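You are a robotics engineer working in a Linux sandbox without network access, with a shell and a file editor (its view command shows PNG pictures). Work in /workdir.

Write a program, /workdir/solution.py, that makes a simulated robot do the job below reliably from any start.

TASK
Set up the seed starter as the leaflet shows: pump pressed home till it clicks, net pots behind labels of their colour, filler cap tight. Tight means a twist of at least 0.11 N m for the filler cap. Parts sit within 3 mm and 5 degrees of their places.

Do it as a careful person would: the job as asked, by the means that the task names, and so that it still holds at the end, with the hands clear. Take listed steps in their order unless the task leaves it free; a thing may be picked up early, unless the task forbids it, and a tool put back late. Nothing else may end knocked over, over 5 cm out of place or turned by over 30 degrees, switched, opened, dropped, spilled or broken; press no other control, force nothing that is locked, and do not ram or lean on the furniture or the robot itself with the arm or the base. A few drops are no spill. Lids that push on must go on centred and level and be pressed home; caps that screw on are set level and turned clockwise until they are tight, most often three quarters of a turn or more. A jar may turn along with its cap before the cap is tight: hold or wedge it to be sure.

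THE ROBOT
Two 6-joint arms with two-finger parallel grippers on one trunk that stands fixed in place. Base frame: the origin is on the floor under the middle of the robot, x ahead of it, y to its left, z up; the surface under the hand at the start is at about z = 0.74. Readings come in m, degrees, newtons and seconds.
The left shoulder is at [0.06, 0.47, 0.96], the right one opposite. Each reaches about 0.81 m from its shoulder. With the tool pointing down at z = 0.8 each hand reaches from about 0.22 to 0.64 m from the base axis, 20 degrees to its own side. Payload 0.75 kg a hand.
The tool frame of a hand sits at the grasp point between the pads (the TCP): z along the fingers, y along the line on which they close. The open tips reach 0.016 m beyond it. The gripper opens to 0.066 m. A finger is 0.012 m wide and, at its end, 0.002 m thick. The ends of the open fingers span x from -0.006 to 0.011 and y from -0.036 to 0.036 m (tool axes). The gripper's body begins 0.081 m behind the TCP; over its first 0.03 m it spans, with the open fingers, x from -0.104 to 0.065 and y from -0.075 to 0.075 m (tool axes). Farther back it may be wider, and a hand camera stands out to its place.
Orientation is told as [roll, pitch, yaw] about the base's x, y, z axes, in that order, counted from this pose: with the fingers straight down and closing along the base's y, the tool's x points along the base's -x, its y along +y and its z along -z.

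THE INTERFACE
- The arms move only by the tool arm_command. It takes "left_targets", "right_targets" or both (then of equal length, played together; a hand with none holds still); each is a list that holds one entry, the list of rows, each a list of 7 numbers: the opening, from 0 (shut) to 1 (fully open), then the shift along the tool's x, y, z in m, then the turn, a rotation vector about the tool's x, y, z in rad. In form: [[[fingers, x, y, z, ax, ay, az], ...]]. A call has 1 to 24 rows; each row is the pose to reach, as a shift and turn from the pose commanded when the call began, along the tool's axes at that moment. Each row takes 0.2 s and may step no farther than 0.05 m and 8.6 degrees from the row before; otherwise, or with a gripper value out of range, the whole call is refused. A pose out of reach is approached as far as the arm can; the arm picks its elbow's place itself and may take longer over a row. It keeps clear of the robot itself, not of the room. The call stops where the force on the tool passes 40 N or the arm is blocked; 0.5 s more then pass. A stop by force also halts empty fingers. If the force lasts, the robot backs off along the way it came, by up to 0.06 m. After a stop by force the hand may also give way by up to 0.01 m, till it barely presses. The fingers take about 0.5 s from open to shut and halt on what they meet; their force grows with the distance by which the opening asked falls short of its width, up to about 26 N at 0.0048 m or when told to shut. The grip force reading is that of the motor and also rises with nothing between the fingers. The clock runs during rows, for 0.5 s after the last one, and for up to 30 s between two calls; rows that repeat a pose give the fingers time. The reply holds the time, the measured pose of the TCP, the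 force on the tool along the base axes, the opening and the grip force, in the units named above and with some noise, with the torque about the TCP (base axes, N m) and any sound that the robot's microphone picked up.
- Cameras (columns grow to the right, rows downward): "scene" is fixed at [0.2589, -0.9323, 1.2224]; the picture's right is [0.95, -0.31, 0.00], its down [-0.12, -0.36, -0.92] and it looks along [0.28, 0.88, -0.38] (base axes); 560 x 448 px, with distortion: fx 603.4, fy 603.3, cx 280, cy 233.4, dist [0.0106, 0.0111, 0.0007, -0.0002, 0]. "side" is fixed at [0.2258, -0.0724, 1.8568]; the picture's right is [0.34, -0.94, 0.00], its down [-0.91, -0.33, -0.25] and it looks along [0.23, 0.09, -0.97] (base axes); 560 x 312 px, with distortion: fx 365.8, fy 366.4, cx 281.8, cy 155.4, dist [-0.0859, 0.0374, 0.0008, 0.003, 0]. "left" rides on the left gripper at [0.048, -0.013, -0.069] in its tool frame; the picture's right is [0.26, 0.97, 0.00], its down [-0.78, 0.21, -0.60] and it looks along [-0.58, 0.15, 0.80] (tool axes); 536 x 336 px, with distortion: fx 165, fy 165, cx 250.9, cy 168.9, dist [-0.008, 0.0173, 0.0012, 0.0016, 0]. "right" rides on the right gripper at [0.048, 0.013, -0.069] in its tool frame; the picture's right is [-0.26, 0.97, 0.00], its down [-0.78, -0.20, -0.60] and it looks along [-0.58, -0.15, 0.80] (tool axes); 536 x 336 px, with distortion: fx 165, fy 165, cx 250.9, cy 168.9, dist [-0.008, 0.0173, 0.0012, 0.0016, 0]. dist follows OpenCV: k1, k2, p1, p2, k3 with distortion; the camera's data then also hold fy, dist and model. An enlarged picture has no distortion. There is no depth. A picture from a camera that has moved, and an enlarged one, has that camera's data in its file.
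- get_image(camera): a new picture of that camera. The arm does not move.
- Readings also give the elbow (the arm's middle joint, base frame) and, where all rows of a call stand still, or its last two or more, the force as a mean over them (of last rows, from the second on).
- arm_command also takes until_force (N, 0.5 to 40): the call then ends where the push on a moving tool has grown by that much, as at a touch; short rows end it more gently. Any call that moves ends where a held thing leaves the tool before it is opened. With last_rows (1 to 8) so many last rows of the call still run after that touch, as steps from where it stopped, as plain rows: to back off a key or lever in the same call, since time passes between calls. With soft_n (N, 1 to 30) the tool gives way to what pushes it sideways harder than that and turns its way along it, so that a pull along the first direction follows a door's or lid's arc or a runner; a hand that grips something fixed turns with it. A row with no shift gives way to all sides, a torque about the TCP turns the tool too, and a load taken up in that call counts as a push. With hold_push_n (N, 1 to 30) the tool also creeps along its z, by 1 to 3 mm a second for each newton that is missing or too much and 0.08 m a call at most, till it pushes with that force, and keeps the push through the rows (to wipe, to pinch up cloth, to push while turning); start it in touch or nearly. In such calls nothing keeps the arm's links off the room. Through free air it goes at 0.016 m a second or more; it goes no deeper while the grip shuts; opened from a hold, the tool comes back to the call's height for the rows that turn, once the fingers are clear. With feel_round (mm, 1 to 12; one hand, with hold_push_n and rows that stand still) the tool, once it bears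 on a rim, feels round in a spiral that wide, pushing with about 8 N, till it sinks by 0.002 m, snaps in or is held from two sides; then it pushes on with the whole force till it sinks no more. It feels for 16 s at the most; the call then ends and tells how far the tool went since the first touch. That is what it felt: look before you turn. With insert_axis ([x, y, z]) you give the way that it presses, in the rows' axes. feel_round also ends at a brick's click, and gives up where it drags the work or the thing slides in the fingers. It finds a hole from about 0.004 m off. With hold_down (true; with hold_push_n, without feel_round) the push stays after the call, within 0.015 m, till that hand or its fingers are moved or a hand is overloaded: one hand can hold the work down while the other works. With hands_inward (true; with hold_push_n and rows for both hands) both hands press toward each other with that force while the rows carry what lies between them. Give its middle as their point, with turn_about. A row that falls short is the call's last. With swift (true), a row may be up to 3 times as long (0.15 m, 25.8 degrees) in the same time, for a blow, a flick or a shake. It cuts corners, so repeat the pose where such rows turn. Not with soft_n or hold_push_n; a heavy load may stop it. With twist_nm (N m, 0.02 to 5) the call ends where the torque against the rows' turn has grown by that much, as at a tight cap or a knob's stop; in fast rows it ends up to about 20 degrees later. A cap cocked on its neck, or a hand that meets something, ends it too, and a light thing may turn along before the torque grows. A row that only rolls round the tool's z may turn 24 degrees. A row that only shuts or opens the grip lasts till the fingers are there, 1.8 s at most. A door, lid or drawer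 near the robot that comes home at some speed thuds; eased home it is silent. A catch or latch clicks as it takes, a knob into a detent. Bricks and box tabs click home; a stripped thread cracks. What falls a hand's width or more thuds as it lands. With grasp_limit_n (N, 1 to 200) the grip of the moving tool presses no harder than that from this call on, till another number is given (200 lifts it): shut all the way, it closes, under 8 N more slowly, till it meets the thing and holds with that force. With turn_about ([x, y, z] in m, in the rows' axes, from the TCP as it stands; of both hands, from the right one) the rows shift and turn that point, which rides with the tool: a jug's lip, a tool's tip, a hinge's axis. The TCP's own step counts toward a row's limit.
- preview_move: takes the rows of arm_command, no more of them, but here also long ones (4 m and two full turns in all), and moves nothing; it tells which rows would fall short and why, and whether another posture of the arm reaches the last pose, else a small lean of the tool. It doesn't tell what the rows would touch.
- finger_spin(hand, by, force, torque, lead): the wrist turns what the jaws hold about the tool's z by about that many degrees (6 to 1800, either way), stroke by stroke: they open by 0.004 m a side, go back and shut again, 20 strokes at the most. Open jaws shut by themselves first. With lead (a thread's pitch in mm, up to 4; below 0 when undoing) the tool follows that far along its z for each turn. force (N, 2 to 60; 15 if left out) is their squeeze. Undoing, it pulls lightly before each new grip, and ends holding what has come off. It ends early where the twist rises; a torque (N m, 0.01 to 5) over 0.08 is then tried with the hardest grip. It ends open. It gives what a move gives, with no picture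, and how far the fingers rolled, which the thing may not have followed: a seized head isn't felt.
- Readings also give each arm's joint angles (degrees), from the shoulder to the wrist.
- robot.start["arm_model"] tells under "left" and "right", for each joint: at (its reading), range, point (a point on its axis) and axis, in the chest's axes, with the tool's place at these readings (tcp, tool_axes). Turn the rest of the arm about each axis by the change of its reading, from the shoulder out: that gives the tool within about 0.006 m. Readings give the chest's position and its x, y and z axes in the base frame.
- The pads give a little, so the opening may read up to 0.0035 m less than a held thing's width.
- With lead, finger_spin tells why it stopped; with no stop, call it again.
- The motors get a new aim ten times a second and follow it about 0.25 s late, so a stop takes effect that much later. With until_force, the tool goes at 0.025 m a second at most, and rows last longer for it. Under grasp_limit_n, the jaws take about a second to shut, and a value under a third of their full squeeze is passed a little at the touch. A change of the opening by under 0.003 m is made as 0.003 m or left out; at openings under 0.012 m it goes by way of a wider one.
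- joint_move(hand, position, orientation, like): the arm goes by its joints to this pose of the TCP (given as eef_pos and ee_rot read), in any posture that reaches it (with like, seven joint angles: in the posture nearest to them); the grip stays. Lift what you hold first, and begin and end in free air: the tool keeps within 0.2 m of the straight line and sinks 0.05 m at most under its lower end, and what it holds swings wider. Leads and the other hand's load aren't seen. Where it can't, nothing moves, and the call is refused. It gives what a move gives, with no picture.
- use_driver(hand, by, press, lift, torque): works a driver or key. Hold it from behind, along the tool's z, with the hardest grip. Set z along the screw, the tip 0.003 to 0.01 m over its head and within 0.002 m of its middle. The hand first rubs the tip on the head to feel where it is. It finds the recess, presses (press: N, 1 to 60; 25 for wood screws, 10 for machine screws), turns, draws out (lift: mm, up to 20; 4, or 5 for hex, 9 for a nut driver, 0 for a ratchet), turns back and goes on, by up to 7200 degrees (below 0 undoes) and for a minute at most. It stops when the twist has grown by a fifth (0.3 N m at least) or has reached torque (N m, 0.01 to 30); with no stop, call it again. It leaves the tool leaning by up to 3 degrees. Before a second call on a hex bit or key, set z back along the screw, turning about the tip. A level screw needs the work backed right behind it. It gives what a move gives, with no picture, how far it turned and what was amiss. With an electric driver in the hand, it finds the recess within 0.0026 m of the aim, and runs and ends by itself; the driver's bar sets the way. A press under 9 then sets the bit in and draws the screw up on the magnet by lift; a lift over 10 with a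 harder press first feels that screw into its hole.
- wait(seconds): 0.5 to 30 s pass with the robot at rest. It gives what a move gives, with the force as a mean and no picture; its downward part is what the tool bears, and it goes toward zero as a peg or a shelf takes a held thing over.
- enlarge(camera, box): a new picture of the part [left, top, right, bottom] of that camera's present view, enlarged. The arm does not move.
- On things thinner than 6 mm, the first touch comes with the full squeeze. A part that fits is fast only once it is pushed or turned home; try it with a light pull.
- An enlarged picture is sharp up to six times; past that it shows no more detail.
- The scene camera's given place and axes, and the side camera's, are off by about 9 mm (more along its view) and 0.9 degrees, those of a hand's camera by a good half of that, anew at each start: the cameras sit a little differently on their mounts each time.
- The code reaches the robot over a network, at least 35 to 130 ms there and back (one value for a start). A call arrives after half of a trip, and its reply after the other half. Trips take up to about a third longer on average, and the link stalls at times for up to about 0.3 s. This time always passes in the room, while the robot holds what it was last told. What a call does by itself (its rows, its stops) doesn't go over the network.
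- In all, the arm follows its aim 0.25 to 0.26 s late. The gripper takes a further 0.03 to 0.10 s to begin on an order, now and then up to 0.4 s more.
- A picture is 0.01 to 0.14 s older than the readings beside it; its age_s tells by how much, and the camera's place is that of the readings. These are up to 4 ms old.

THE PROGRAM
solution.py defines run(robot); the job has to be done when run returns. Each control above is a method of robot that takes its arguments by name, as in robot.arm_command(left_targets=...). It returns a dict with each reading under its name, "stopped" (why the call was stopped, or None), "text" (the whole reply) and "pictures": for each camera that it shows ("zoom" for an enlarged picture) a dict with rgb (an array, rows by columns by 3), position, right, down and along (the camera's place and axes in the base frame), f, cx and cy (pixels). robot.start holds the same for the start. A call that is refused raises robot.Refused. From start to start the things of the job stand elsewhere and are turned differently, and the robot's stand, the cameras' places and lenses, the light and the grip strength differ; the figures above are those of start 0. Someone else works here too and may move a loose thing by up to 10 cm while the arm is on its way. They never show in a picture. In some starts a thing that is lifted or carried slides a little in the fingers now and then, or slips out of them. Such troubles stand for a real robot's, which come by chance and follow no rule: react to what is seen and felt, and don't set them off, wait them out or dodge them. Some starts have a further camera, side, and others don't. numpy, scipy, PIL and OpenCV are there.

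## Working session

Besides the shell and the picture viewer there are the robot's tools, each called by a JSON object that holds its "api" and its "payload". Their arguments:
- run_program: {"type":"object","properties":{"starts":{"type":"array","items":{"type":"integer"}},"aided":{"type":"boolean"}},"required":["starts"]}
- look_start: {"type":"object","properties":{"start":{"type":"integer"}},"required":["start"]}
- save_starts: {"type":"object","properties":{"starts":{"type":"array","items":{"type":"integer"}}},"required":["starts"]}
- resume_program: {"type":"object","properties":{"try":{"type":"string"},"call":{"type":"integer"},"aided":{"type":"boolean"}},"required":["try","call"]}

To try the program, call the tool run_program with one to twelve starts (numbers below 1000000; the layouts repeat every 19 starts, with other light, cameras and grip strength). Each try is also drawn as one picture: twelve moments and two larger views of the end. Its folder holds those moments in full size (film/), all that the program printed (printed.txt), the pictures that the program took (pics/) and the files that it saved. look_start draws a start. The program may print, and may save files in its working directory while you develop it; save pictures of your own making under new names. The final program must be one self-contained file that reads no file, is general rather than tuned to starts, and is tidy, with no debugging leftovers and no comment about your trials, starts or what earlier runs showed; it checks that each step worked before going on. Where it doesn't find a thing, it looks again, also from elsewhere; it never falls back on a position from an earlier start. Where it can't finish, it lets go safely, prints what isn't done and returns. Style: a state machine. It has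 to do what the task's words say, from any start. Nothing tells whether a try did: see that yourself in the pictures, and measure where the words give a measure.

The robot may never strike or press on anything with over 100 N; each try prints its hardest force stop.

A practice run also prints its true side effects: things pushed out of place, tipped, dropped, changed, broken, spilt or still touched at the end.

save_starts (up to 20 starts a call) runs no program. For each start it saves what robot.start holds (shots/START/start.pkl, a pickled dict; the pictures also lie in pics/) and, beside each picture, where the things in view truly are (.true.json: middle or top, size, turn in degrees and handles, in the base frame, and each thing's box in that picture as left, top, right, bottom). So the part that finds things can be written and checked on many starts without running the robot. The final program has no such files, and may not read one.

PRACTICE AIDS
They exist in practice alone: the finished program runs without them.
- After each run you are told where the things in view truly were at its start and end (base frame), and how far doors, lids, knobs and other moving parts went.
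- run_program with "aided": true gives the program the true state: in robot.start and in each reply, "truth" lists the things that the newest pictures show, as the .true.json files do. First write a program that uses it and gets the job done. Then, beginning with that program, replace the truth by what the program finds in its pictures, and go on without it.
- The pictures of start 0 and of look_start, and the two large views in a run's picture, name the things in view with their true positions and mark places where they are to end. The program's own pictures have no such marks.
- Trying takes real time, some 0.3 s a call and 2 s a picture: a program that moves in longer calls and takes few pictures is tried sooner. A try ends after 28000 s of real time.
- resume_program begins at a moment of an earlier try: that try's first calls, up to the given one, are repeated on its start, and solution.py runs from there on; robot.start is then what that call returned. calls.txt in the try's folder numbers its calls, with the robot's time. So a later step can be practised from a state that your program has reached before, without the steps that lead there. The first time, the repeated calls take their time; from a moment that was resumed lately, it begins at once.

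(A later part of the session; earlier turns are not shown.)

```bash
cd /workdir; ls; ls src dev; cat src/build.sh; cat src/m0_head.py src/m1_geometry.py src/m2_shapes.py
```

```text
dev
pics
runs
shots
solution.py
src
start0
tmp
dev:
cal_old.py
fitlib.py
mont.py
plot.py
shape.py
t1.py
t10.py
t11.py
t12.py
t13.py
t14.py
t15.py
t2.py
t3.py
t4.py
t5.py
t6.py
t7.py
t8.py
t9.py
tankm.py
x1.py
x2.py
x3.py
x4.py
x5.py
x6.py
x7.py
x8.py
x_base.py

src:
build.sh
core.py
m0_head.py
m1_geometry.py
m2_shapes.py
m3_kinds.py
m4_arm.py
#!/bin/bash
# build.sh [extra dev files...] -> ../solution.py
cd /workdir/src
python3 - "$@" <<'PY'
import sys,glob
parts=[open(f).read().strip('\n') for f in sorted(glob.glob('m*.py'))]
open('/workdir/src/core.py','w').write('\n\n\n'.join(parts)+'\n')
if sys.argv[1:]!=['core']: open('/workdir/solution.py','w').write('\n\n\n'.join(parts+[open(f).read().strip('\n') for f in sys.argv[1:]])+'\n')
PY
"""Sets up the seed starter in the order of its leaflet.

The program surveys the table with the hand cameras, calibrates both arms on the tank and
draws the tank to where both hands reach it from above. Then it puts in the pump, deck,
net pots, peat cones, domes, filler cap, lamp post and hood. Each step is a state of the
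machine in Job; a part counts as fitted only when a picture shows it in its place.

Lengths are in metres and angles in radians; shapes and grips are given in millimetres.
"""
from dataclasses import dataclass, field

import cv2
import numpy as np
from scipy.spatial.transform import Rotation

MM = 0.001
DEG = np.pi / 180
X, Y, Z = 0, 1, 2
UP = np.array([0.0, 0.0, 1.0])
TABLE_TOP = 0.74
MAT_TOP = 0.748


class Trouble(Exception):
    """A step did not work; the state machine looks again and retries."""
# ------------------------------------------------------------------------------ geometry
# Poses are 4 x 4 matrices. All helpers also take stacks of their arguments.

def shift(offset):
    offset = np.asarray(offset, float)
    pose = np.zeros(offset.shape[:-1] + (4, 4)) + np.eye(4)
    pose[..., :3, 3] = offset
    return pose


def about(axis, angle):
    angle = np.asarray(angle, float)
    i, j = (axis + 1) % 3, (axis + 2) % 3
    pose = np.zeros(angle.shape + (4, 4)) + np.eye(4)
    pose[..., i, i] = pose[..., j, j] = np.cos(angle)
    pose[..., j, i] = np.sin(angle)
    pose[..., i, j] = -pose[..., j, i]
    return pose


def rigid(motion):
    """The pose for six numbers: a shift and a rotation vector."""
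    motion = np.asarray(motion, float)
    angle = length(motion[..., 3:])[..., None, None] / np.pi
    cross = np.cross(np.eye(3), motion[..., None, 3:])
    pose = shift(motion[..., :3])
    pose[..., :3, :3] += np.sinc(angle) * cross + np.sinc(angle / 2) ** 2 / 2 * cross @ cross
    return pose


def motion_of(pose):
    turn = Rotation.from_matrix(pose[..., :3, :3].reshape(-1, 3, 3)).as_rotvec()
    return np.concatenate([pose[..., :3, 3], turn.reshape(pose.shape[:-2] + (3,))], -1)


def inverse(pose):
    result = np.zeros_like(pose) + np.eye(4)
    result[..., :3, :3] = np.swapaxes(pose[..., :3, :3], -1, -2)
    result[..., :3, 3] = -np.einsum("...ji,...j->...i", pose[..., :3, :3], pose[..., :3, 3])
    return result


def apply(pose, points):
    moved = np.atleast_2d(points) @ np.swapaxes(pose[..., :3, :3], -1, -2) + pose[..., None, :3, 3]
    return moved[..., 0, :] if np.ndim(points) == 1 else moved


def length(vector):
    return np.sqrt(np.einsum("...i,...i->...", vector, vector))


def unit(vector):
    return vector / (length(vector)[..., None] + 1e-12)


def wrap(angle):
    return (angle + np.pi) % (2 * np.pi) - np.pi


def yaw_of(pose):
    return np.arctan2(pose[..., 1, 0], pose[..., 0, 0])


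def lean_of(pose):
    """The angle between the pose's z axis and the vertical."""
    return np.arccos(np.clip(pose[..., 2, 2], -1, 1))


def planar(x, y, z, yaw):
    return shift(np.stack(np.broadcast_arrays(x, y, z), -1)) @ about(Z, yaw)


def grid(*axes):
    """Every combination of the given values, one per row."""
    return np.stack(np.meshgrid(*axes, indexing="ij"), -1).reshape(-1, len(axes))


def full_turn(steps):
    return np.arange(steps) * 2 * np.pi / steps
# -------------------------------------------------------------------------------- shapes

def section(half_x, half_y, radius, z, x=0.0, y=0.0, corners=32):
    """A level rounded rectangle, as a ring of points."""
    angle = full_turn(corners) + np.pi / corners
    way = np.c_[np.cos(angle), np.sin(angle)]
    reach = radius if radius >= max(half_x, half_y) else radius / np.cos(np.pi / corners)
    flat = np.sign(way) * [half_x - radius, half_y - radius] + reach * way + [x, y]
    return np.c_[flat, np.full(corners, z)] * MM


def lathe(profile, x=0.0, y=0.0):
    return [section(radius, radius, radius, z, x, y) for radius, z in profile]


def loft(profile, x=0.0, y=0.0, corners=32):
    return [section(*level, x, y, corners) for level in profile]


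def closed(rings):
    return [0 * rings[0] + rings[0].mean(0), *rings, 0 * rings[-1] + rings[-1].mean(0)]


class Mesh:
    """Surfaces through rings of points, and the edges of them that a camera sees."""

    def __init__(self, surfaces, painted=()):
        vertices, faces, edges = [], [], []
        first = face = 0
        for rings in surfaces:
            count = len(rings[0])
            this = np.arange(count)
            after = (this + 1) % count
            for level, ring in enumerate(rings[:-1]):
                low, high = first + level * count, first + (level + 1) * count
                faces.append(np.c_[low + this, low + after, high + after, high + this])
                edges.append(np.c_[low + after, high + after, face + this, face + after, 0 * this])
                if level:
                    drawn = 0 * this + any(ring is line for line in painted)
                    edges.append(np.c_[low + this, low + after, face - count + this, face + this, drawn])
                face += count
            vertices += rings
            first += len(rings) * count
        self.vertices, self.edges = np.vstack(vertices), np.vstack(edges)
        self.quads = self.vertices[np.vstack(faces)]
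        self.middles = self.quads.mean(1)
        self.normals = unit(np.cross(self.quads[:, 2] - self.quads[:, 0], self.quads[:, 3] - self.quads[:, 1]))
        self.centre = (self.vertices.min(0) + self.vertices.max(0)) / 2
        self.radius = length(self.vertices - self.centre).max()

    def facing(self, eye):
        return np.einsum("ij,ij->i", eye - self.middles, self.normals) > 0

    def hides(self, eye, points):
        """Which of the points lie behind the mesh as seen from the eye."""
        rays, distance = unit(points - eye), length(points - eye)
        hidden = length(np.cross(rays, self.centre - eye)) < self.radius
        if hidden.any():
            front = self.facing(eye)
            quads, normals = self.quads[front] - eye, self.normals[front]
            sides = np.cross(quads, np.roll(quads, -1, 1)).reshape(-1, 3)
            inside = (rays[hidden] @ sides.T).reshape(hidden.sum(), -1, 4).max(2) <= 1e-12
            depth = np.einsum("ij,ij->i", self.middles[front] - eye, normals)
            depth = depth / np.minimum(rays[hidden] @ normals.T, -1e-9)
            hidden[hidden] = (inside & (depth < distance[hidden, None] - 0.7 * MM)).any(1)
        return hidden

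    def outline(self, eye, spacing):
        """Points on the visible outline, that far apart in angle, and their outward normals."""
        front = self.facing(eye)
        one, other = front[self.edges[:, 2]], front[self.edges[:, 3]]
        seen = (one != other) | (one & (self.edges[:, 4] > 0))
        edges = self.edges[seen]
        start, span = self.vertices[edges[:, 0]], self.vertices[edges[:, 1]] - self.vertices[edges[:, 0]]
        ray = start + span / 2 - eye
        steps = length(np.cross(span, ray)) / length(ray) ** 2 / spacing
        before = np.r_[0, np.cumsum(steps)]
        place = np.arange(0.5, before[-1], max(1, before[-1] / 900))
        index = np.searchsorted(before, place) - 1
        points = start[index] + span[index] * ((place - before[index]) / steps[index])[:, None]
        normals = unit(np.cross(span[index], points - eye))
        inner = self.middles[np.where(other[seen], edges[:, 3], edges[:, 2])[index]]
        normals *= np.sign(np.einsum("ij,ij->i", points - inner, normals))[:, None]
        clear = ~self.hides(eye, points + 0.1 * MM * normals)
        return points[clear], normals[clear]


def block(half_x, half_y, radius, bottom, top, x=0.0, y=0.0):
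    """An upright prism with rounded corners: its middle, half sizes and corner radius."""
    return np.array([x, y, (bottom + top) / 2, half_x, half_y, (top - bottom) / 2, radius]) * MM


def rod(radius, bottom, top, x=0.0, y=0.0):
    return block(radius, radius, radius, bottom, top, x, y)


def block_distance(solid, points):
    """The signed distance of points from a block, both in the same frame."""
    beyond = np.abs(points - solid[:3]) - solid[3:6]
    x, y, z = beyond[..., X] + solid[6], beyond[..., Y] + solid[6], beyond[..., Z]
    flat = np.hypot(np.maximum(x, 0), np.maximum(y, 0)) + np.minimum(np.maximum(x, y), 0) - solid[6]
    return np.hypot(np.maximum(flat, 0), np.maximum(z, 0)) + np.minimum(np.maximum(flat, z), 0)


def block_points(solids, spacing):
    """Points spread over the surfaces of blocks."""
    found = []
    for solid in solids:
        points = grid(*[np.linspace(-half, half, int(2 * half / spacing) + 2) for half in solid[3:6]])
        points = points[(np.abs(points) > solid[3:6] - 1e-6).any(1)]
        core = np.clip(points[:, :2], solid[6] - solid[3:5], solid[3:5] - solid[6])
        rim = points[:, :2] - core
        points[:, :2] = core + unit(rim) * np.minimum(length(rim), solid[6])[:, None]
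        found.append(points + solid[:3])
    return np.vstack(found)


def finger_rings(side, opening, swell=0.0, levels=None):
    """One finger in the hand's frame, whose origin lies between the two fingertips."""
    depth, back, front, inner, outer = np.array(FINGER, float).T
    rings = []
    for level in depth[::-1] if levels is None else levels:
        low, high, near, far = (np.interp(level, depth, edge) for edge in (back, front, inner, outer))
        rings.append(section((high - low) / 2 + swell, (far - near) / 2 + swell, 0, swell - level,
                             (high + low) / 2, side * (opening / MM + near + far) / 2, 4))
    return rings


def finger_mesh(opening, swell=0.0):
    return Mesh([closed(finger_rings(side, opening, swell)) for side in (1, -1)])


def finger_points(opening):
    corners = np.array([finger_rings(side, opening, levels=(0, 5, 10, 17, 25, 35, 47, 60, 72, 88))
                        for side in (1, -1)])
    return np.stack([corners, (corners + np.roll(corners, 1, 2)) / 2]).reshape(-1, 3)


# Per depth behind the tip: the finger's extent along x, and its inner and outer face.
FINGER = [(0, -5.1, 5.1, 0, 1.9), (48, -23.8, 14.7, 5.1, 23.2), (60, -29.8, 24.2, 6.7, 25.9),
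          (70, -29.8, 24.2, 7.7, 25.9), (74, -24, 16, 7.7, 25.9), (91, -24, 16, 7.7, 25.9)]
BODY_SWELL = 8 * MM
BODY_POINTS = block_points([block(20, 69, 0, -116, -96, -4), block(8, 18, 0, -100, -86, 45),
                            block(28, 19, 0, -150, -112, -78), rod(26, -230, -140)], 24 * MM)
```

```bash
cd /workdir; cat src/m3_kinds.py src/m4_arm.py
```

```text
# ------------------------------------------------------------------- the parts of the kit

@dataclass(eq=False)
class Grip:
    """A way to hold a part: the hand's pose in the part's frame."""
    pose: np.ndarray
    width: float
    cost: float = 0.0
    fits: bool = True


def grips_across(axis, width, point, leans, beyond=2.0, cost=0.0, fits=True):
    """Grips that close along an axis of the part, leaning about it, with the camera on either side."""
    closing = {X: about(Z, np.pi / 2), Y: np.eye(4), Z: about(X, np.pi / 2)}[axis]
    return [Grip(shift(np.array(point) * MM) @ closing @ about(Y, np.pi + lean * DEG) @ shift(UP * beyond * MM)
                 @ about(Z, side), width * MM, cost, fits) for lean in leans for side in (0, np.pi)]


@dataclass(eq=False)
class Kind:
    """A kind of part. Its frame has z up and its origin at the foot, as the part is fitted."""
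    name: str
    colour: str
    mesh: Mesh
    solids: list
    rests: list
    grips: list = field(default_factory=list)
    symmetry: int = 0
    squeeze: float = 200.0
    mass: float = 0.02

    def __post_init__(self):
        self.points = block_points(self.solids, 11 * MM)
        lowest = [apply(rest, self.mesh.vertices)[:, Z].min() for rest in self.rests]
        self.rests = [shift(-np.r_[apply(rest, self.mesh.centre)[:2], low]) @ rest
                      for rest, low in zip(self.rests, lowest)]

    @property
    def twins(self):
        """The turns about z that leave the part as it is; symmetry 0 stands for a round part."""
        return about(Z, full_turn(self.symmetry or 24))


STANDING, INVERTED = np.eye(4), about(X, np.pi)
HOLE_PITCH, OPENING_Y, TANK_TOP = 63.7, -22.0, 62.0
PUMP_SEAT, NECK, SOCKET = (32.0, OPENING_Y), (-88.0, 38.0), (0.0, 44.0)
POT_COLOURS = ("green", "purple", "orange")
SIDEWAYS = (0, 10, 20, 30, 45, 60, 75, 90, 105, 120, 135, 150, 165, 180)
LEANS = (0, 10, -10, 20, -20, 32, -32, 45, -45)
ALL_ROUND = range(0, 360, 15)


def lying(degrees=90):
    return about(Y, degrees * DEG)


def tank_kind():
    body = closed(loft([(122.3, 61.3, 7.6, 0), (125, 64, 10.3, 2.7), (125, 64, 10.3, 61.8), (124.8, 63.8, 10, 62)]))
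    body[-1:] = loft([(95.1, 24.1, 0.3, 62), (95.1, 24.1, 0.3, 58.2)], 0, OPENING_Y) + loft(
        [(120, 59, 5, 58.2), (120, 59, 5, 3), (0, 0, 0, 3)])
    socket = loft([(15.05, 11.2, 1, 62), (15.05, 11.2, 1, 86), (11.35, 7.35, 0.3, 86), (11.35, 7.35, 0.3, 62),
                   (0, 0, 0, 62)], *SOCKET, 12)
    neck = lathe([(12.8, 62), (12.8, 71.8), (9, 71.8), (9, 62), (0, 62)], *NECK)
    seat = lathe([(16.4, 7.19), (15.9, 7.2), (0, 7.2)], *PUMP_SEAT)
    solids = [block(125, 64, 10, 0, 6), block(125, 9, 5, 0, 62, 0, -55), block(125, 31, 10, 0, 62, 0, 33),
              block(15, 64, 10, 0, 62, 110), block(15, 64, 10, 0, 62, -110),
              block(15, 11.2, 1, 62, 86, *SOCKET), rod(12.8, 62, 72, *NECK)]
    grips = (grips_across(X, 30, (*SOCKET, 72), LEANS) + grips_across(Y, 22.4, (*SOCKET, 72), LEANS)
             + grips_across(Y, 18, (0, -55, 52), LEANS, cost=1.0))
    return Kind("tank", "white", Mesh([body, socket, neck, seat], [seat[1]]), solids, [STANDING], grips, 1)


def pump_kind():
    mesh = Mesh([closed(lathe([(15, 0), (15, 17), (12.2, 19.7), (6.55, 19.7), (6.55, 46), (5.5, 47)]))])
    grips = (grips_across(Y, 13, (0, 0, 29), SIDEWAYS[:10]) + grips_across(Y, 13, (0, 0, 38), (0, 10, 20), cost=1.0)
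             + grips_across(Y, 30, (0, 0, 9), SIDEWAYS[4:], fits=False)
             + grips_across(Z, 47, (0, 0, 23.5), (0,), cost=1.0, fits=False))
    return Kind("pump", "blue", mesh, [rod(15, 0, 20), rod(6.5, 20, 47)], [STANDING, lying(), lying(106)], grips)


def deck_kind():
    plate = closed(loft([(94.5, 23.5, 1, 0), (94.5, 23.5, 1, 6.5), (99.6, 28.5, 6.5, 6.5), (99.6, 28.5, 6.5, 16.5)]))
    holes = [lathe([(17.9, 16.51), (17.4, 16.52), (0, 16.53)], place * HOLE_PITCH) for place in (-1, 0, 1)]
    solids = [block(99.6, 5.5, 3, 0, 16.5, 0, y) for y in (-23, 23)] + [
        block(half, 28.5, 3, 0, 16.5, x) for x, half in ((-90.3, 9.3), (-31.8, 14.4), (31.8, 14.4), (90.3, 9.3))]
    grips = grips_across(Y, 57, (0, 0, 11.5), LEANS, 1.5) + grips_across(
        X, 30, (HOLE_PITCH / 2, 0, 9), LEANS[:7], cost=3.0)
    return Kind("deck", "grey", Mesh([plate, *holes], [hole[1] for hole in holes]), solids, [STANDING], grips, 2,
                mass=0.08)


def pot_kind(colour):
    mesh = Mesh([closed(lathe([(14, 0), (16.9, 32), (20, 32), (20, 43), (19, 44), (15.9, 44), (12, 3)]))])
    grips = grips_across(Y, 40, (0, 0, 37.5), SIDEWAYS[:8]) + grips_across(
        Y, 31, (0, 0, 14), SIDEWAYS[5:], fits=False) + grips_across(Z, 44, (0, 0, 22), (0,), cost=2.0, fits=False)
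    return Kind(colour + " net pot", colour, mesh, [rod(15, 0, 16), rod(16.5, 16, 32), rod(20, 32, 44)],
                [STANDING, lying(79.4), INVERTED], grips, squeeze=14.0)


def cone_kind():
    rings = closed(lathe([(10.8, 0), (13.45, 45.8), (11.6, 47.6), (3.1, 47.6)]))
    grips = (grips_across(Y, 26, (0, 0, 38), SIDEWAYS[:8]) + grips_across(Y, 24, (0, 0, 20), SIDEWAYS[4:], fits=False)
             + grips_across(Z, 47.6, (0, 0, 23.8), (0,), cost=1.0, fits=False))
    return Kind("peat cone", "brown", Mesh([rings], [rings[-2]]), [rod(12, 0, 24), rod(13.4, 24, 47.6)],
                [STANDING, lying(86.7), INVERTED], grips, squeeze=6.0)


def dome_kind():
    mesh = Mesh([closed(lathe([(24, 0), (23.4, 31), (22, 35), (8, 36.5)]))])
    return Kind("dome", "clear", mesh, [rod(24, 0, 37)], [STANDING, lying(91), INVERTED],
                grips_across(Y, 47.5, (0, 0, 20), SIDEWAYS), squeeze=8.0)


def cap_kind():
    mesh = Mesh([closed(lathe([(16.9, 0), (16.9, 15), (15.9, 16)]))])
    grips = grips_across(Y, 34, (0, 0, 7), (0, 10, 20), 1.0) + grips_across(
        Y, 34, (0, 0, 8), SIDEWAYS[3:], 1.0, fits=False)
    return Kind("filler cap", "blue", mesh, [rod(17, 0, 16)], [STANDING, lying(), INVERTED], grips)


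def post_kind():
    mesh = Mesh([closed(loft([(10.95, 7, 1, 0), (10.95, 7, 1, 118), (7.9, 5, 1, 118), (7.9, 5, 1, 142)], corners=12))])
    leans = [lean for lean in range(-135, 136, 15)]
    grips = [grip for axis, width, cost in ((Y, 14, 0.0), (X, 22, 0.3))
             for height, extra in ((75, 0.0), (100, 0.5))
             for grip in grips_across(axis, width, (0, 0, height), leans, 4.0, cost + extra)]
    return Kind("lamp post", "steel", mesh, [block(11, 7, 1, 0, 118), block(8, 5, 1, 118, 142)],
                [STANDING, about(X, np.pi / 2), lying()], grips, 2, mass=0.06)


def hood_kind():
    lamp = closed(loft([(95, 28, 12.4, 1), (95, 28, 12.4, 16)], 0, -66))
    socket = loft([(8.3, 5.4, 0.8, 1), (14.25, 11.1, 1.5, 1), (14.25, 11.1, 1.5, 23), (8.3, 5.4, 0.8, 23),
                   (8.3, 5.4, 0.8, 1)], corners=12)
    arm = closed(loft([(11.8, 14.5, 0, 5), (11.8, 14.5, 0, 12.5)], 0, -24.5, 4))
    solids = [block(95, 28, 12, 0, 16, 0, -66), block(14.25, 11.1, 1, 0, 23), block(11.8, 14.5, 0, 0, 12.5, 0, -24.5)]
    grips = (grips_across(Y, 22.2, (0, 0, 18), LEANS, 2.0) + grips_across(Y, 56, (0, -66, 8), LEANS, cost=4.0)
             + grips_across(X, 23.6, (0, -24, 7), LEANS, cost=1.0, fits=False))
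    return Kind("lamp hood", "white", Mesh([lamp, socket, arm]), solids, [STANDING], grips, 1, mass=0.12)


TANK, PUMP, DECK, CONE, DOME = tank_kind(), pump_kind(), deck_kind(), cone_kind(), dome_kind()
CAP, POST, HOOD = cap_kind(), post_kind(), hood_kind()
POTS = {colour: pot_kind(colour) for colour in POT_COLOURS}
KIT = [PUMP, DECK, *POTS.values(), CONE, CONE, CONE, DOME, DOME, DOME, CAP, POST, HOOD]
# ------------------------------------------------------------------------------ the arms

LINKS = [(Z, (0, 0, 0)), (Y, (0, 0, 0)), (Y, (0.05955, 0, 0.3)), (Z, (0, 0, 0.3)), (Y, (0, 0, 0)), (Z, (0, 0, 0))]
UPPER_ARM, UPPER_ARM_BEND, FOREARM, WRIST_TO_TCP = np.hypot(0.05955, 0.3), np.arctan2(0.05955, 0.3), 0.3, 0.1997
LINK_MASSES = [(1, 0.8, (0.02, 0, 0.2)), (2, 0.75, (0, 0, 0.17)), (4, 0.15, (0, 0, 0.04)), (5, 0.65, (-0.005, 0, 0.1))]
JOINTS_LOW = np.array([-110, -60, 29, -115, 14, -171]) * DEG
JOINTS_HIGH = np.array([110, 67, 155, 115, 122, 171]) * DEG
TOOL_DOWN = about(Y, np.pi)
TCP_TO_TIPS = shift(np.array([3.2, 0, 16.3]) * MM)
WIDE_OPEN = 66 * MM
# How far each joint gives per N m, and the half width of its friction band, bare and per N m.
GIVE = np.array([0.62, 0.16, 0.2, 0.83, 0.68, 6.0]) * DEG
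FRICTION = np.array([0.26, 0.28, 0.1, 0.1, 0.1, 0.3]) * DEG
FRICTION_PER_LOAD = np.array([0.03, 0.058, 0.085, 0.1, 0.05, 0.0]) * DEG
ROW_SHIFT, ROW_TURN, ROWS_PER_CALL = 0.045, 8.2 * DEG, 21


def link_frames(joints):
    """The frames of the six joints and of the TCP, from the shoulder."""
    frames = [np.eye(4)]
    for index, (axis, offset) in enumerate(LINKS):
        frames.append(frames[-1] @ shift(offset) @ about(axis, joints[..., index]))
    return frames[1:] + [frames[-1] @ shift(UP * WRIST_TO_TCP)]


def joints_for(tcp):
    """The joint angles that put the TCP at a pose from the shoulder, with elbow up and wrist bent down."""
    wrist = tcp[..., :3, 3] - WRIST_TO_TCP * tcp[..., :3, Z]
    reach = length(wrist)
    slope = np.arctan2(length(wrist[..., :2]), wrist[..., Z])
    upper, fore = (np.arccos(np.clip((near ** 2 + reach ** 2 - far ** 2) / (2 * near * reach), -1, 1))
                   for near, far in ((UPPER_ARM, FOREARM), (FOREARM, UPPER_ARM)))
    waist = np.arctan2(wrist[..., Y], wrist[..., X])
    hand = about(Y, -slope - fore) @ about(Z, -waist) @ tcp
    return np.stack([waist, slope - upper - UPPER_ARM_BEND, upper + fore + UPPER_ARM_BEND,
                     np.arctan2(hand[..., 1, 2], hand[..., 0, 2]), lean_of(hand),
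                     np.arctan2(hand[..., 2, 1], -hand[..., 2, 0])], -1)


def strain(joints):
    """A cost that grows toward the ends of the joints' ranges and is infinite beyond them."""
    room = np.minimum(joints - JOINTS_LOW, JOINTS_HIGH - joints)
    cost = 3 * np.exp(-np.maximum(room, 0) / (np.array([8, 5, 9, 20, 9, 12]) * DEG)).sum(-1)
    return np.where((room > 0).all(-1), cost, np.inf)


def jacobian(joints, offset=TCP_TO_TIPS):
    """How a point of the hand shifts and turns, in base axes, per joint."""
    frames = link_frames(joints)
    point = (frames[-1] @ offset)[..., :3, 3]
    axes = [frame[..., :3, axis] for frame, (axis, _) in zip(frames, LINKS)]
    return np.stack([np.concatenate([np.cross(axis, point - frame[..., :3, 3]), axis], -1)
                     for axis, frame in zip(axes, frames)], -1)


def weight_torques(joints):
    frames = link_frames(joints)
    torques = np.zeros(joints.shape)
    for link, mass, centre in LINK_MASSES:
        place = apply(frames[link], np.array(centre))
        for index in range(1, link + 1):
            moment = np.cross(place - frames[index][..., :3, 3], -9.81 * mass * UP)
            torques[..., index] += (moment * frames[index][..., :3, LINKS[index][0]]).sum(-1)
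    return torques


class Arm:
    """One arm: its calibrated kinematics, and commands that allow for its give and friction.

    Poses of the hand are those of the point between the fingertips. `errors` holds what the
    calibration finds: six joint offsets, the camera's misplacement and the shoulder's.
    """

    def __init__(self, robot, side):
        self.robot, self.side = robot, side
        self.signs = np.array([-1, 1, 1, -1, 1, -1]) if side == "left" else np.ones(6)
        self.shoulder = shift(np.add(robot.start["chest position"], robot.start["arm_model"][side]["point"][1]))
        self.errors = np.zeros(15)
        self.opening = WIDE_OPEN
        self.load = 0.0
        self.bias = np.zeros(6)
        self.read(robot.start)
        self.nominal_mount = inverse(self.shoulder @ link_frames(self.joints)[-1] @ TCP_TO_TIPS) @ camera_pose(
            robot.start["pictures"][side])
        self.lose_aim()

    def read(self, reply):
        """Takes in a reply; the finer reading of the TCP sharpens the joint angles."""
        self.reply = reply
        self.width = reply[self.side + "_gripper_width"]
        joints = np.delete(reply[self.side + "_joint angles"], 2) * DEG * self.signs
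        roll, pitch, yaw = np.array(reply[self.side + "_ee_rot"]) * DEG
        self.tcp = (shift(reply[self.side + "_eef_pos"]) @ about(Z, yaw) @ about(Y, pitch) @ about(X, roll)
                    @ TOOL_DOWN)
        weights = np.repeat([6.0, 0.85], 3)
        slopes = jacobian(joints, np.eye(4)) * weights[:, None]
        miss = pose_change(self.shoulder @ link_frames(joints)[-1], self.tcp) * weights
        self.joints = joints + np.linalg.solve(slopes.T @ slopes + np.eye(6), slopes.T @ miss)

    def base(self, errors=None):
        return shift((self.errors if errors is None else errors)[..., 12:]) @ self.shoulder

    def hand(self, joints=None, errors=None):
        joints = self.joints if joints is None else joints
        errors = self.errors if errors is None else errors
        return self.base(errors) @ link_frames(joints + errors[..., :6])[-1] @ TCP_TO_TIPS

    def mount(self, errors=None):
        return self.nominal_mount @ rigid((self.errors if errors is None else errors)[..., 6:12])

    def camera(self, joints=None):
        return self.hand(joints) @ self.mount()

    def solve(self, hand):
        return joints_for(inverse(self.base()) @ hand @ inverse(TCP_TO_TIPS)) - self.errors[:6]

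    def lead(self, joints, way, push=np.zeros(6)):
        """How far the command must lead joints that move that way, for the hand to exert a push."""
        effort = (push + np.r_[9.81 * self.load * UP, 0, 0, 0]) @ jacobian(joints) - weight_torques(joints)
        return GIVE * effort + way * (FRICTION + FRICTION_PER_LOAD * np.abs(effort))

    def lose_aim(self):
        """After a stop the robot's commanded pose is known only roughly."""
        self.aim, self.aim_known = self.tcp, False

    def regain_aim(self):
        """A joint move on the spot makes the commanded pose known again; only in free air."""
        if self.aim_known:
            return
        aim = self.shoulder @ link_frames(self.joints + self.lead(self.joints, 0))[-1]
        angles = Rotation.from_matrix((aim @ TOOL_DOWN)[:3, :3]).as_euler("xyz", degrees=True)
        try:
            self.read(self.robot.joint_move(hand=self.side, position=aim[:3, 3].tolist(), orientation=angles.tolist(),
                                            like=list(self.reply[self.side + "_joint angles"])))
        except self.robot.Refused:
            return
        self.aim, self.aim_known, self.bias = aim, not self.reply["stopped"], np.zeros(6)

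    def send(self, aims, **options):
        """Plays commanded TCP poses, one per row, and tells why the robot stopped early, if it did."""
        rows = []
        for aim in aims:
            last = rows[-1] if rows else self.aim
            step = motion_of(inverse(last) @ aim)
            parts = int(max(length(step[:3]) / ROW_SHIFT, length(step[3:]) / ROW_TURN)) + 1
            rows += [last @ rigid(step * (part + 1) / parts) for part in range(parts)]
        for first in range(0, len(rows), ROWS_PER_CALL):
            call = np.array(rows[first:first + ROWS_PER_CALL])
            targets = [[self.opening / WIDE_OPEN, *row] for row in motion_of(inverse(self.aim) @ call).tolist()]
            self.read(self.robot.arm_command(**{self.side + "_targets": [targets]}, **options))
            self.aim = call[-1]
            if self.reply["stopped"]:
                self.lose_aim()
                return self.reply["stopped"]
        return None

    def follow(self, path, push=np.zeros(6), rest=0, **options):
        """Moves through joint angles, one set per row, and rests for some rows at the last."""
        path = np.atleast_2d(path)
        way = np.clip(np.diff(np.vstack([self.joints, path]), axis=0) * min(len(path), 4) / (0.15 * DEG), -1, 1)
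        aims = self.shoulder @ link_frames(path + self.bias + self.lead(path, way, push))[-1]
        return self.send([*aims] + [aims[-1]] * rest, **options)

    def line(self, hand, step):
        """Joint angles along the straight way to a pose of the hand, no more than a step apart."""
        start = self.hand()
        change = motion_of(inverse(start) @ hand)
        rows = int(max(length(change[:3]) / step, length(change[3:]) / ROW_TURN / 0.9)) + 1
        return self.solve(start @ rigid(np.arange(1, rows + 1)[:, None] / rows * change))

    def go(self, hand, step=0.02, **options):
        return self.follow(self.line(hand, step), **options)

    def settle(self, hand, within=0.8 * MM, point=np.zeros(3), tries=4):
        """Corrects the pose in free air until a point of the hand lies that near its place."""
        target = self.solve(hand)
        for _ in range(tries):
            miss = apply(hand, point) - apply(self.hand(), point)
            if length(miss * [1, 1, 0.6]) < within and np.abs(target - self.joints).max() < 1.2 * DEG:
                break
            self.bias = np.clip(self.bias + 0.5 * (target - self.joints), -DEG, DEG)
            if self.follow(target):
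                break

    def grip(self, opening, squeeze=None):
        self.opening = float(np.clip(opening, 0, WIDE_OPEN))
        self.send([self.aim], **({"grasp_limit_n": squeeze} if squeeze else {}))

    def pause(self, seconds=0.5):
        self.read(self.robot.wait(seconds=seconds))


def pose_change(start, end):
    """The shift and turn from one pose to another, in base axes."""
    return np.concatenate([end[..., :3, 3] - start[..., :3, 3], motion_of(end @ inverse(start))[..., 3:]], -1)


def camera_pose(picture):
    left, _, right = np.linalg.svd(np.c_[picture["right"], picture["down"], picture["along"]])
    pose = shift(picture["position"])
    pose[:3, :3] = left @ right
    return pose
```

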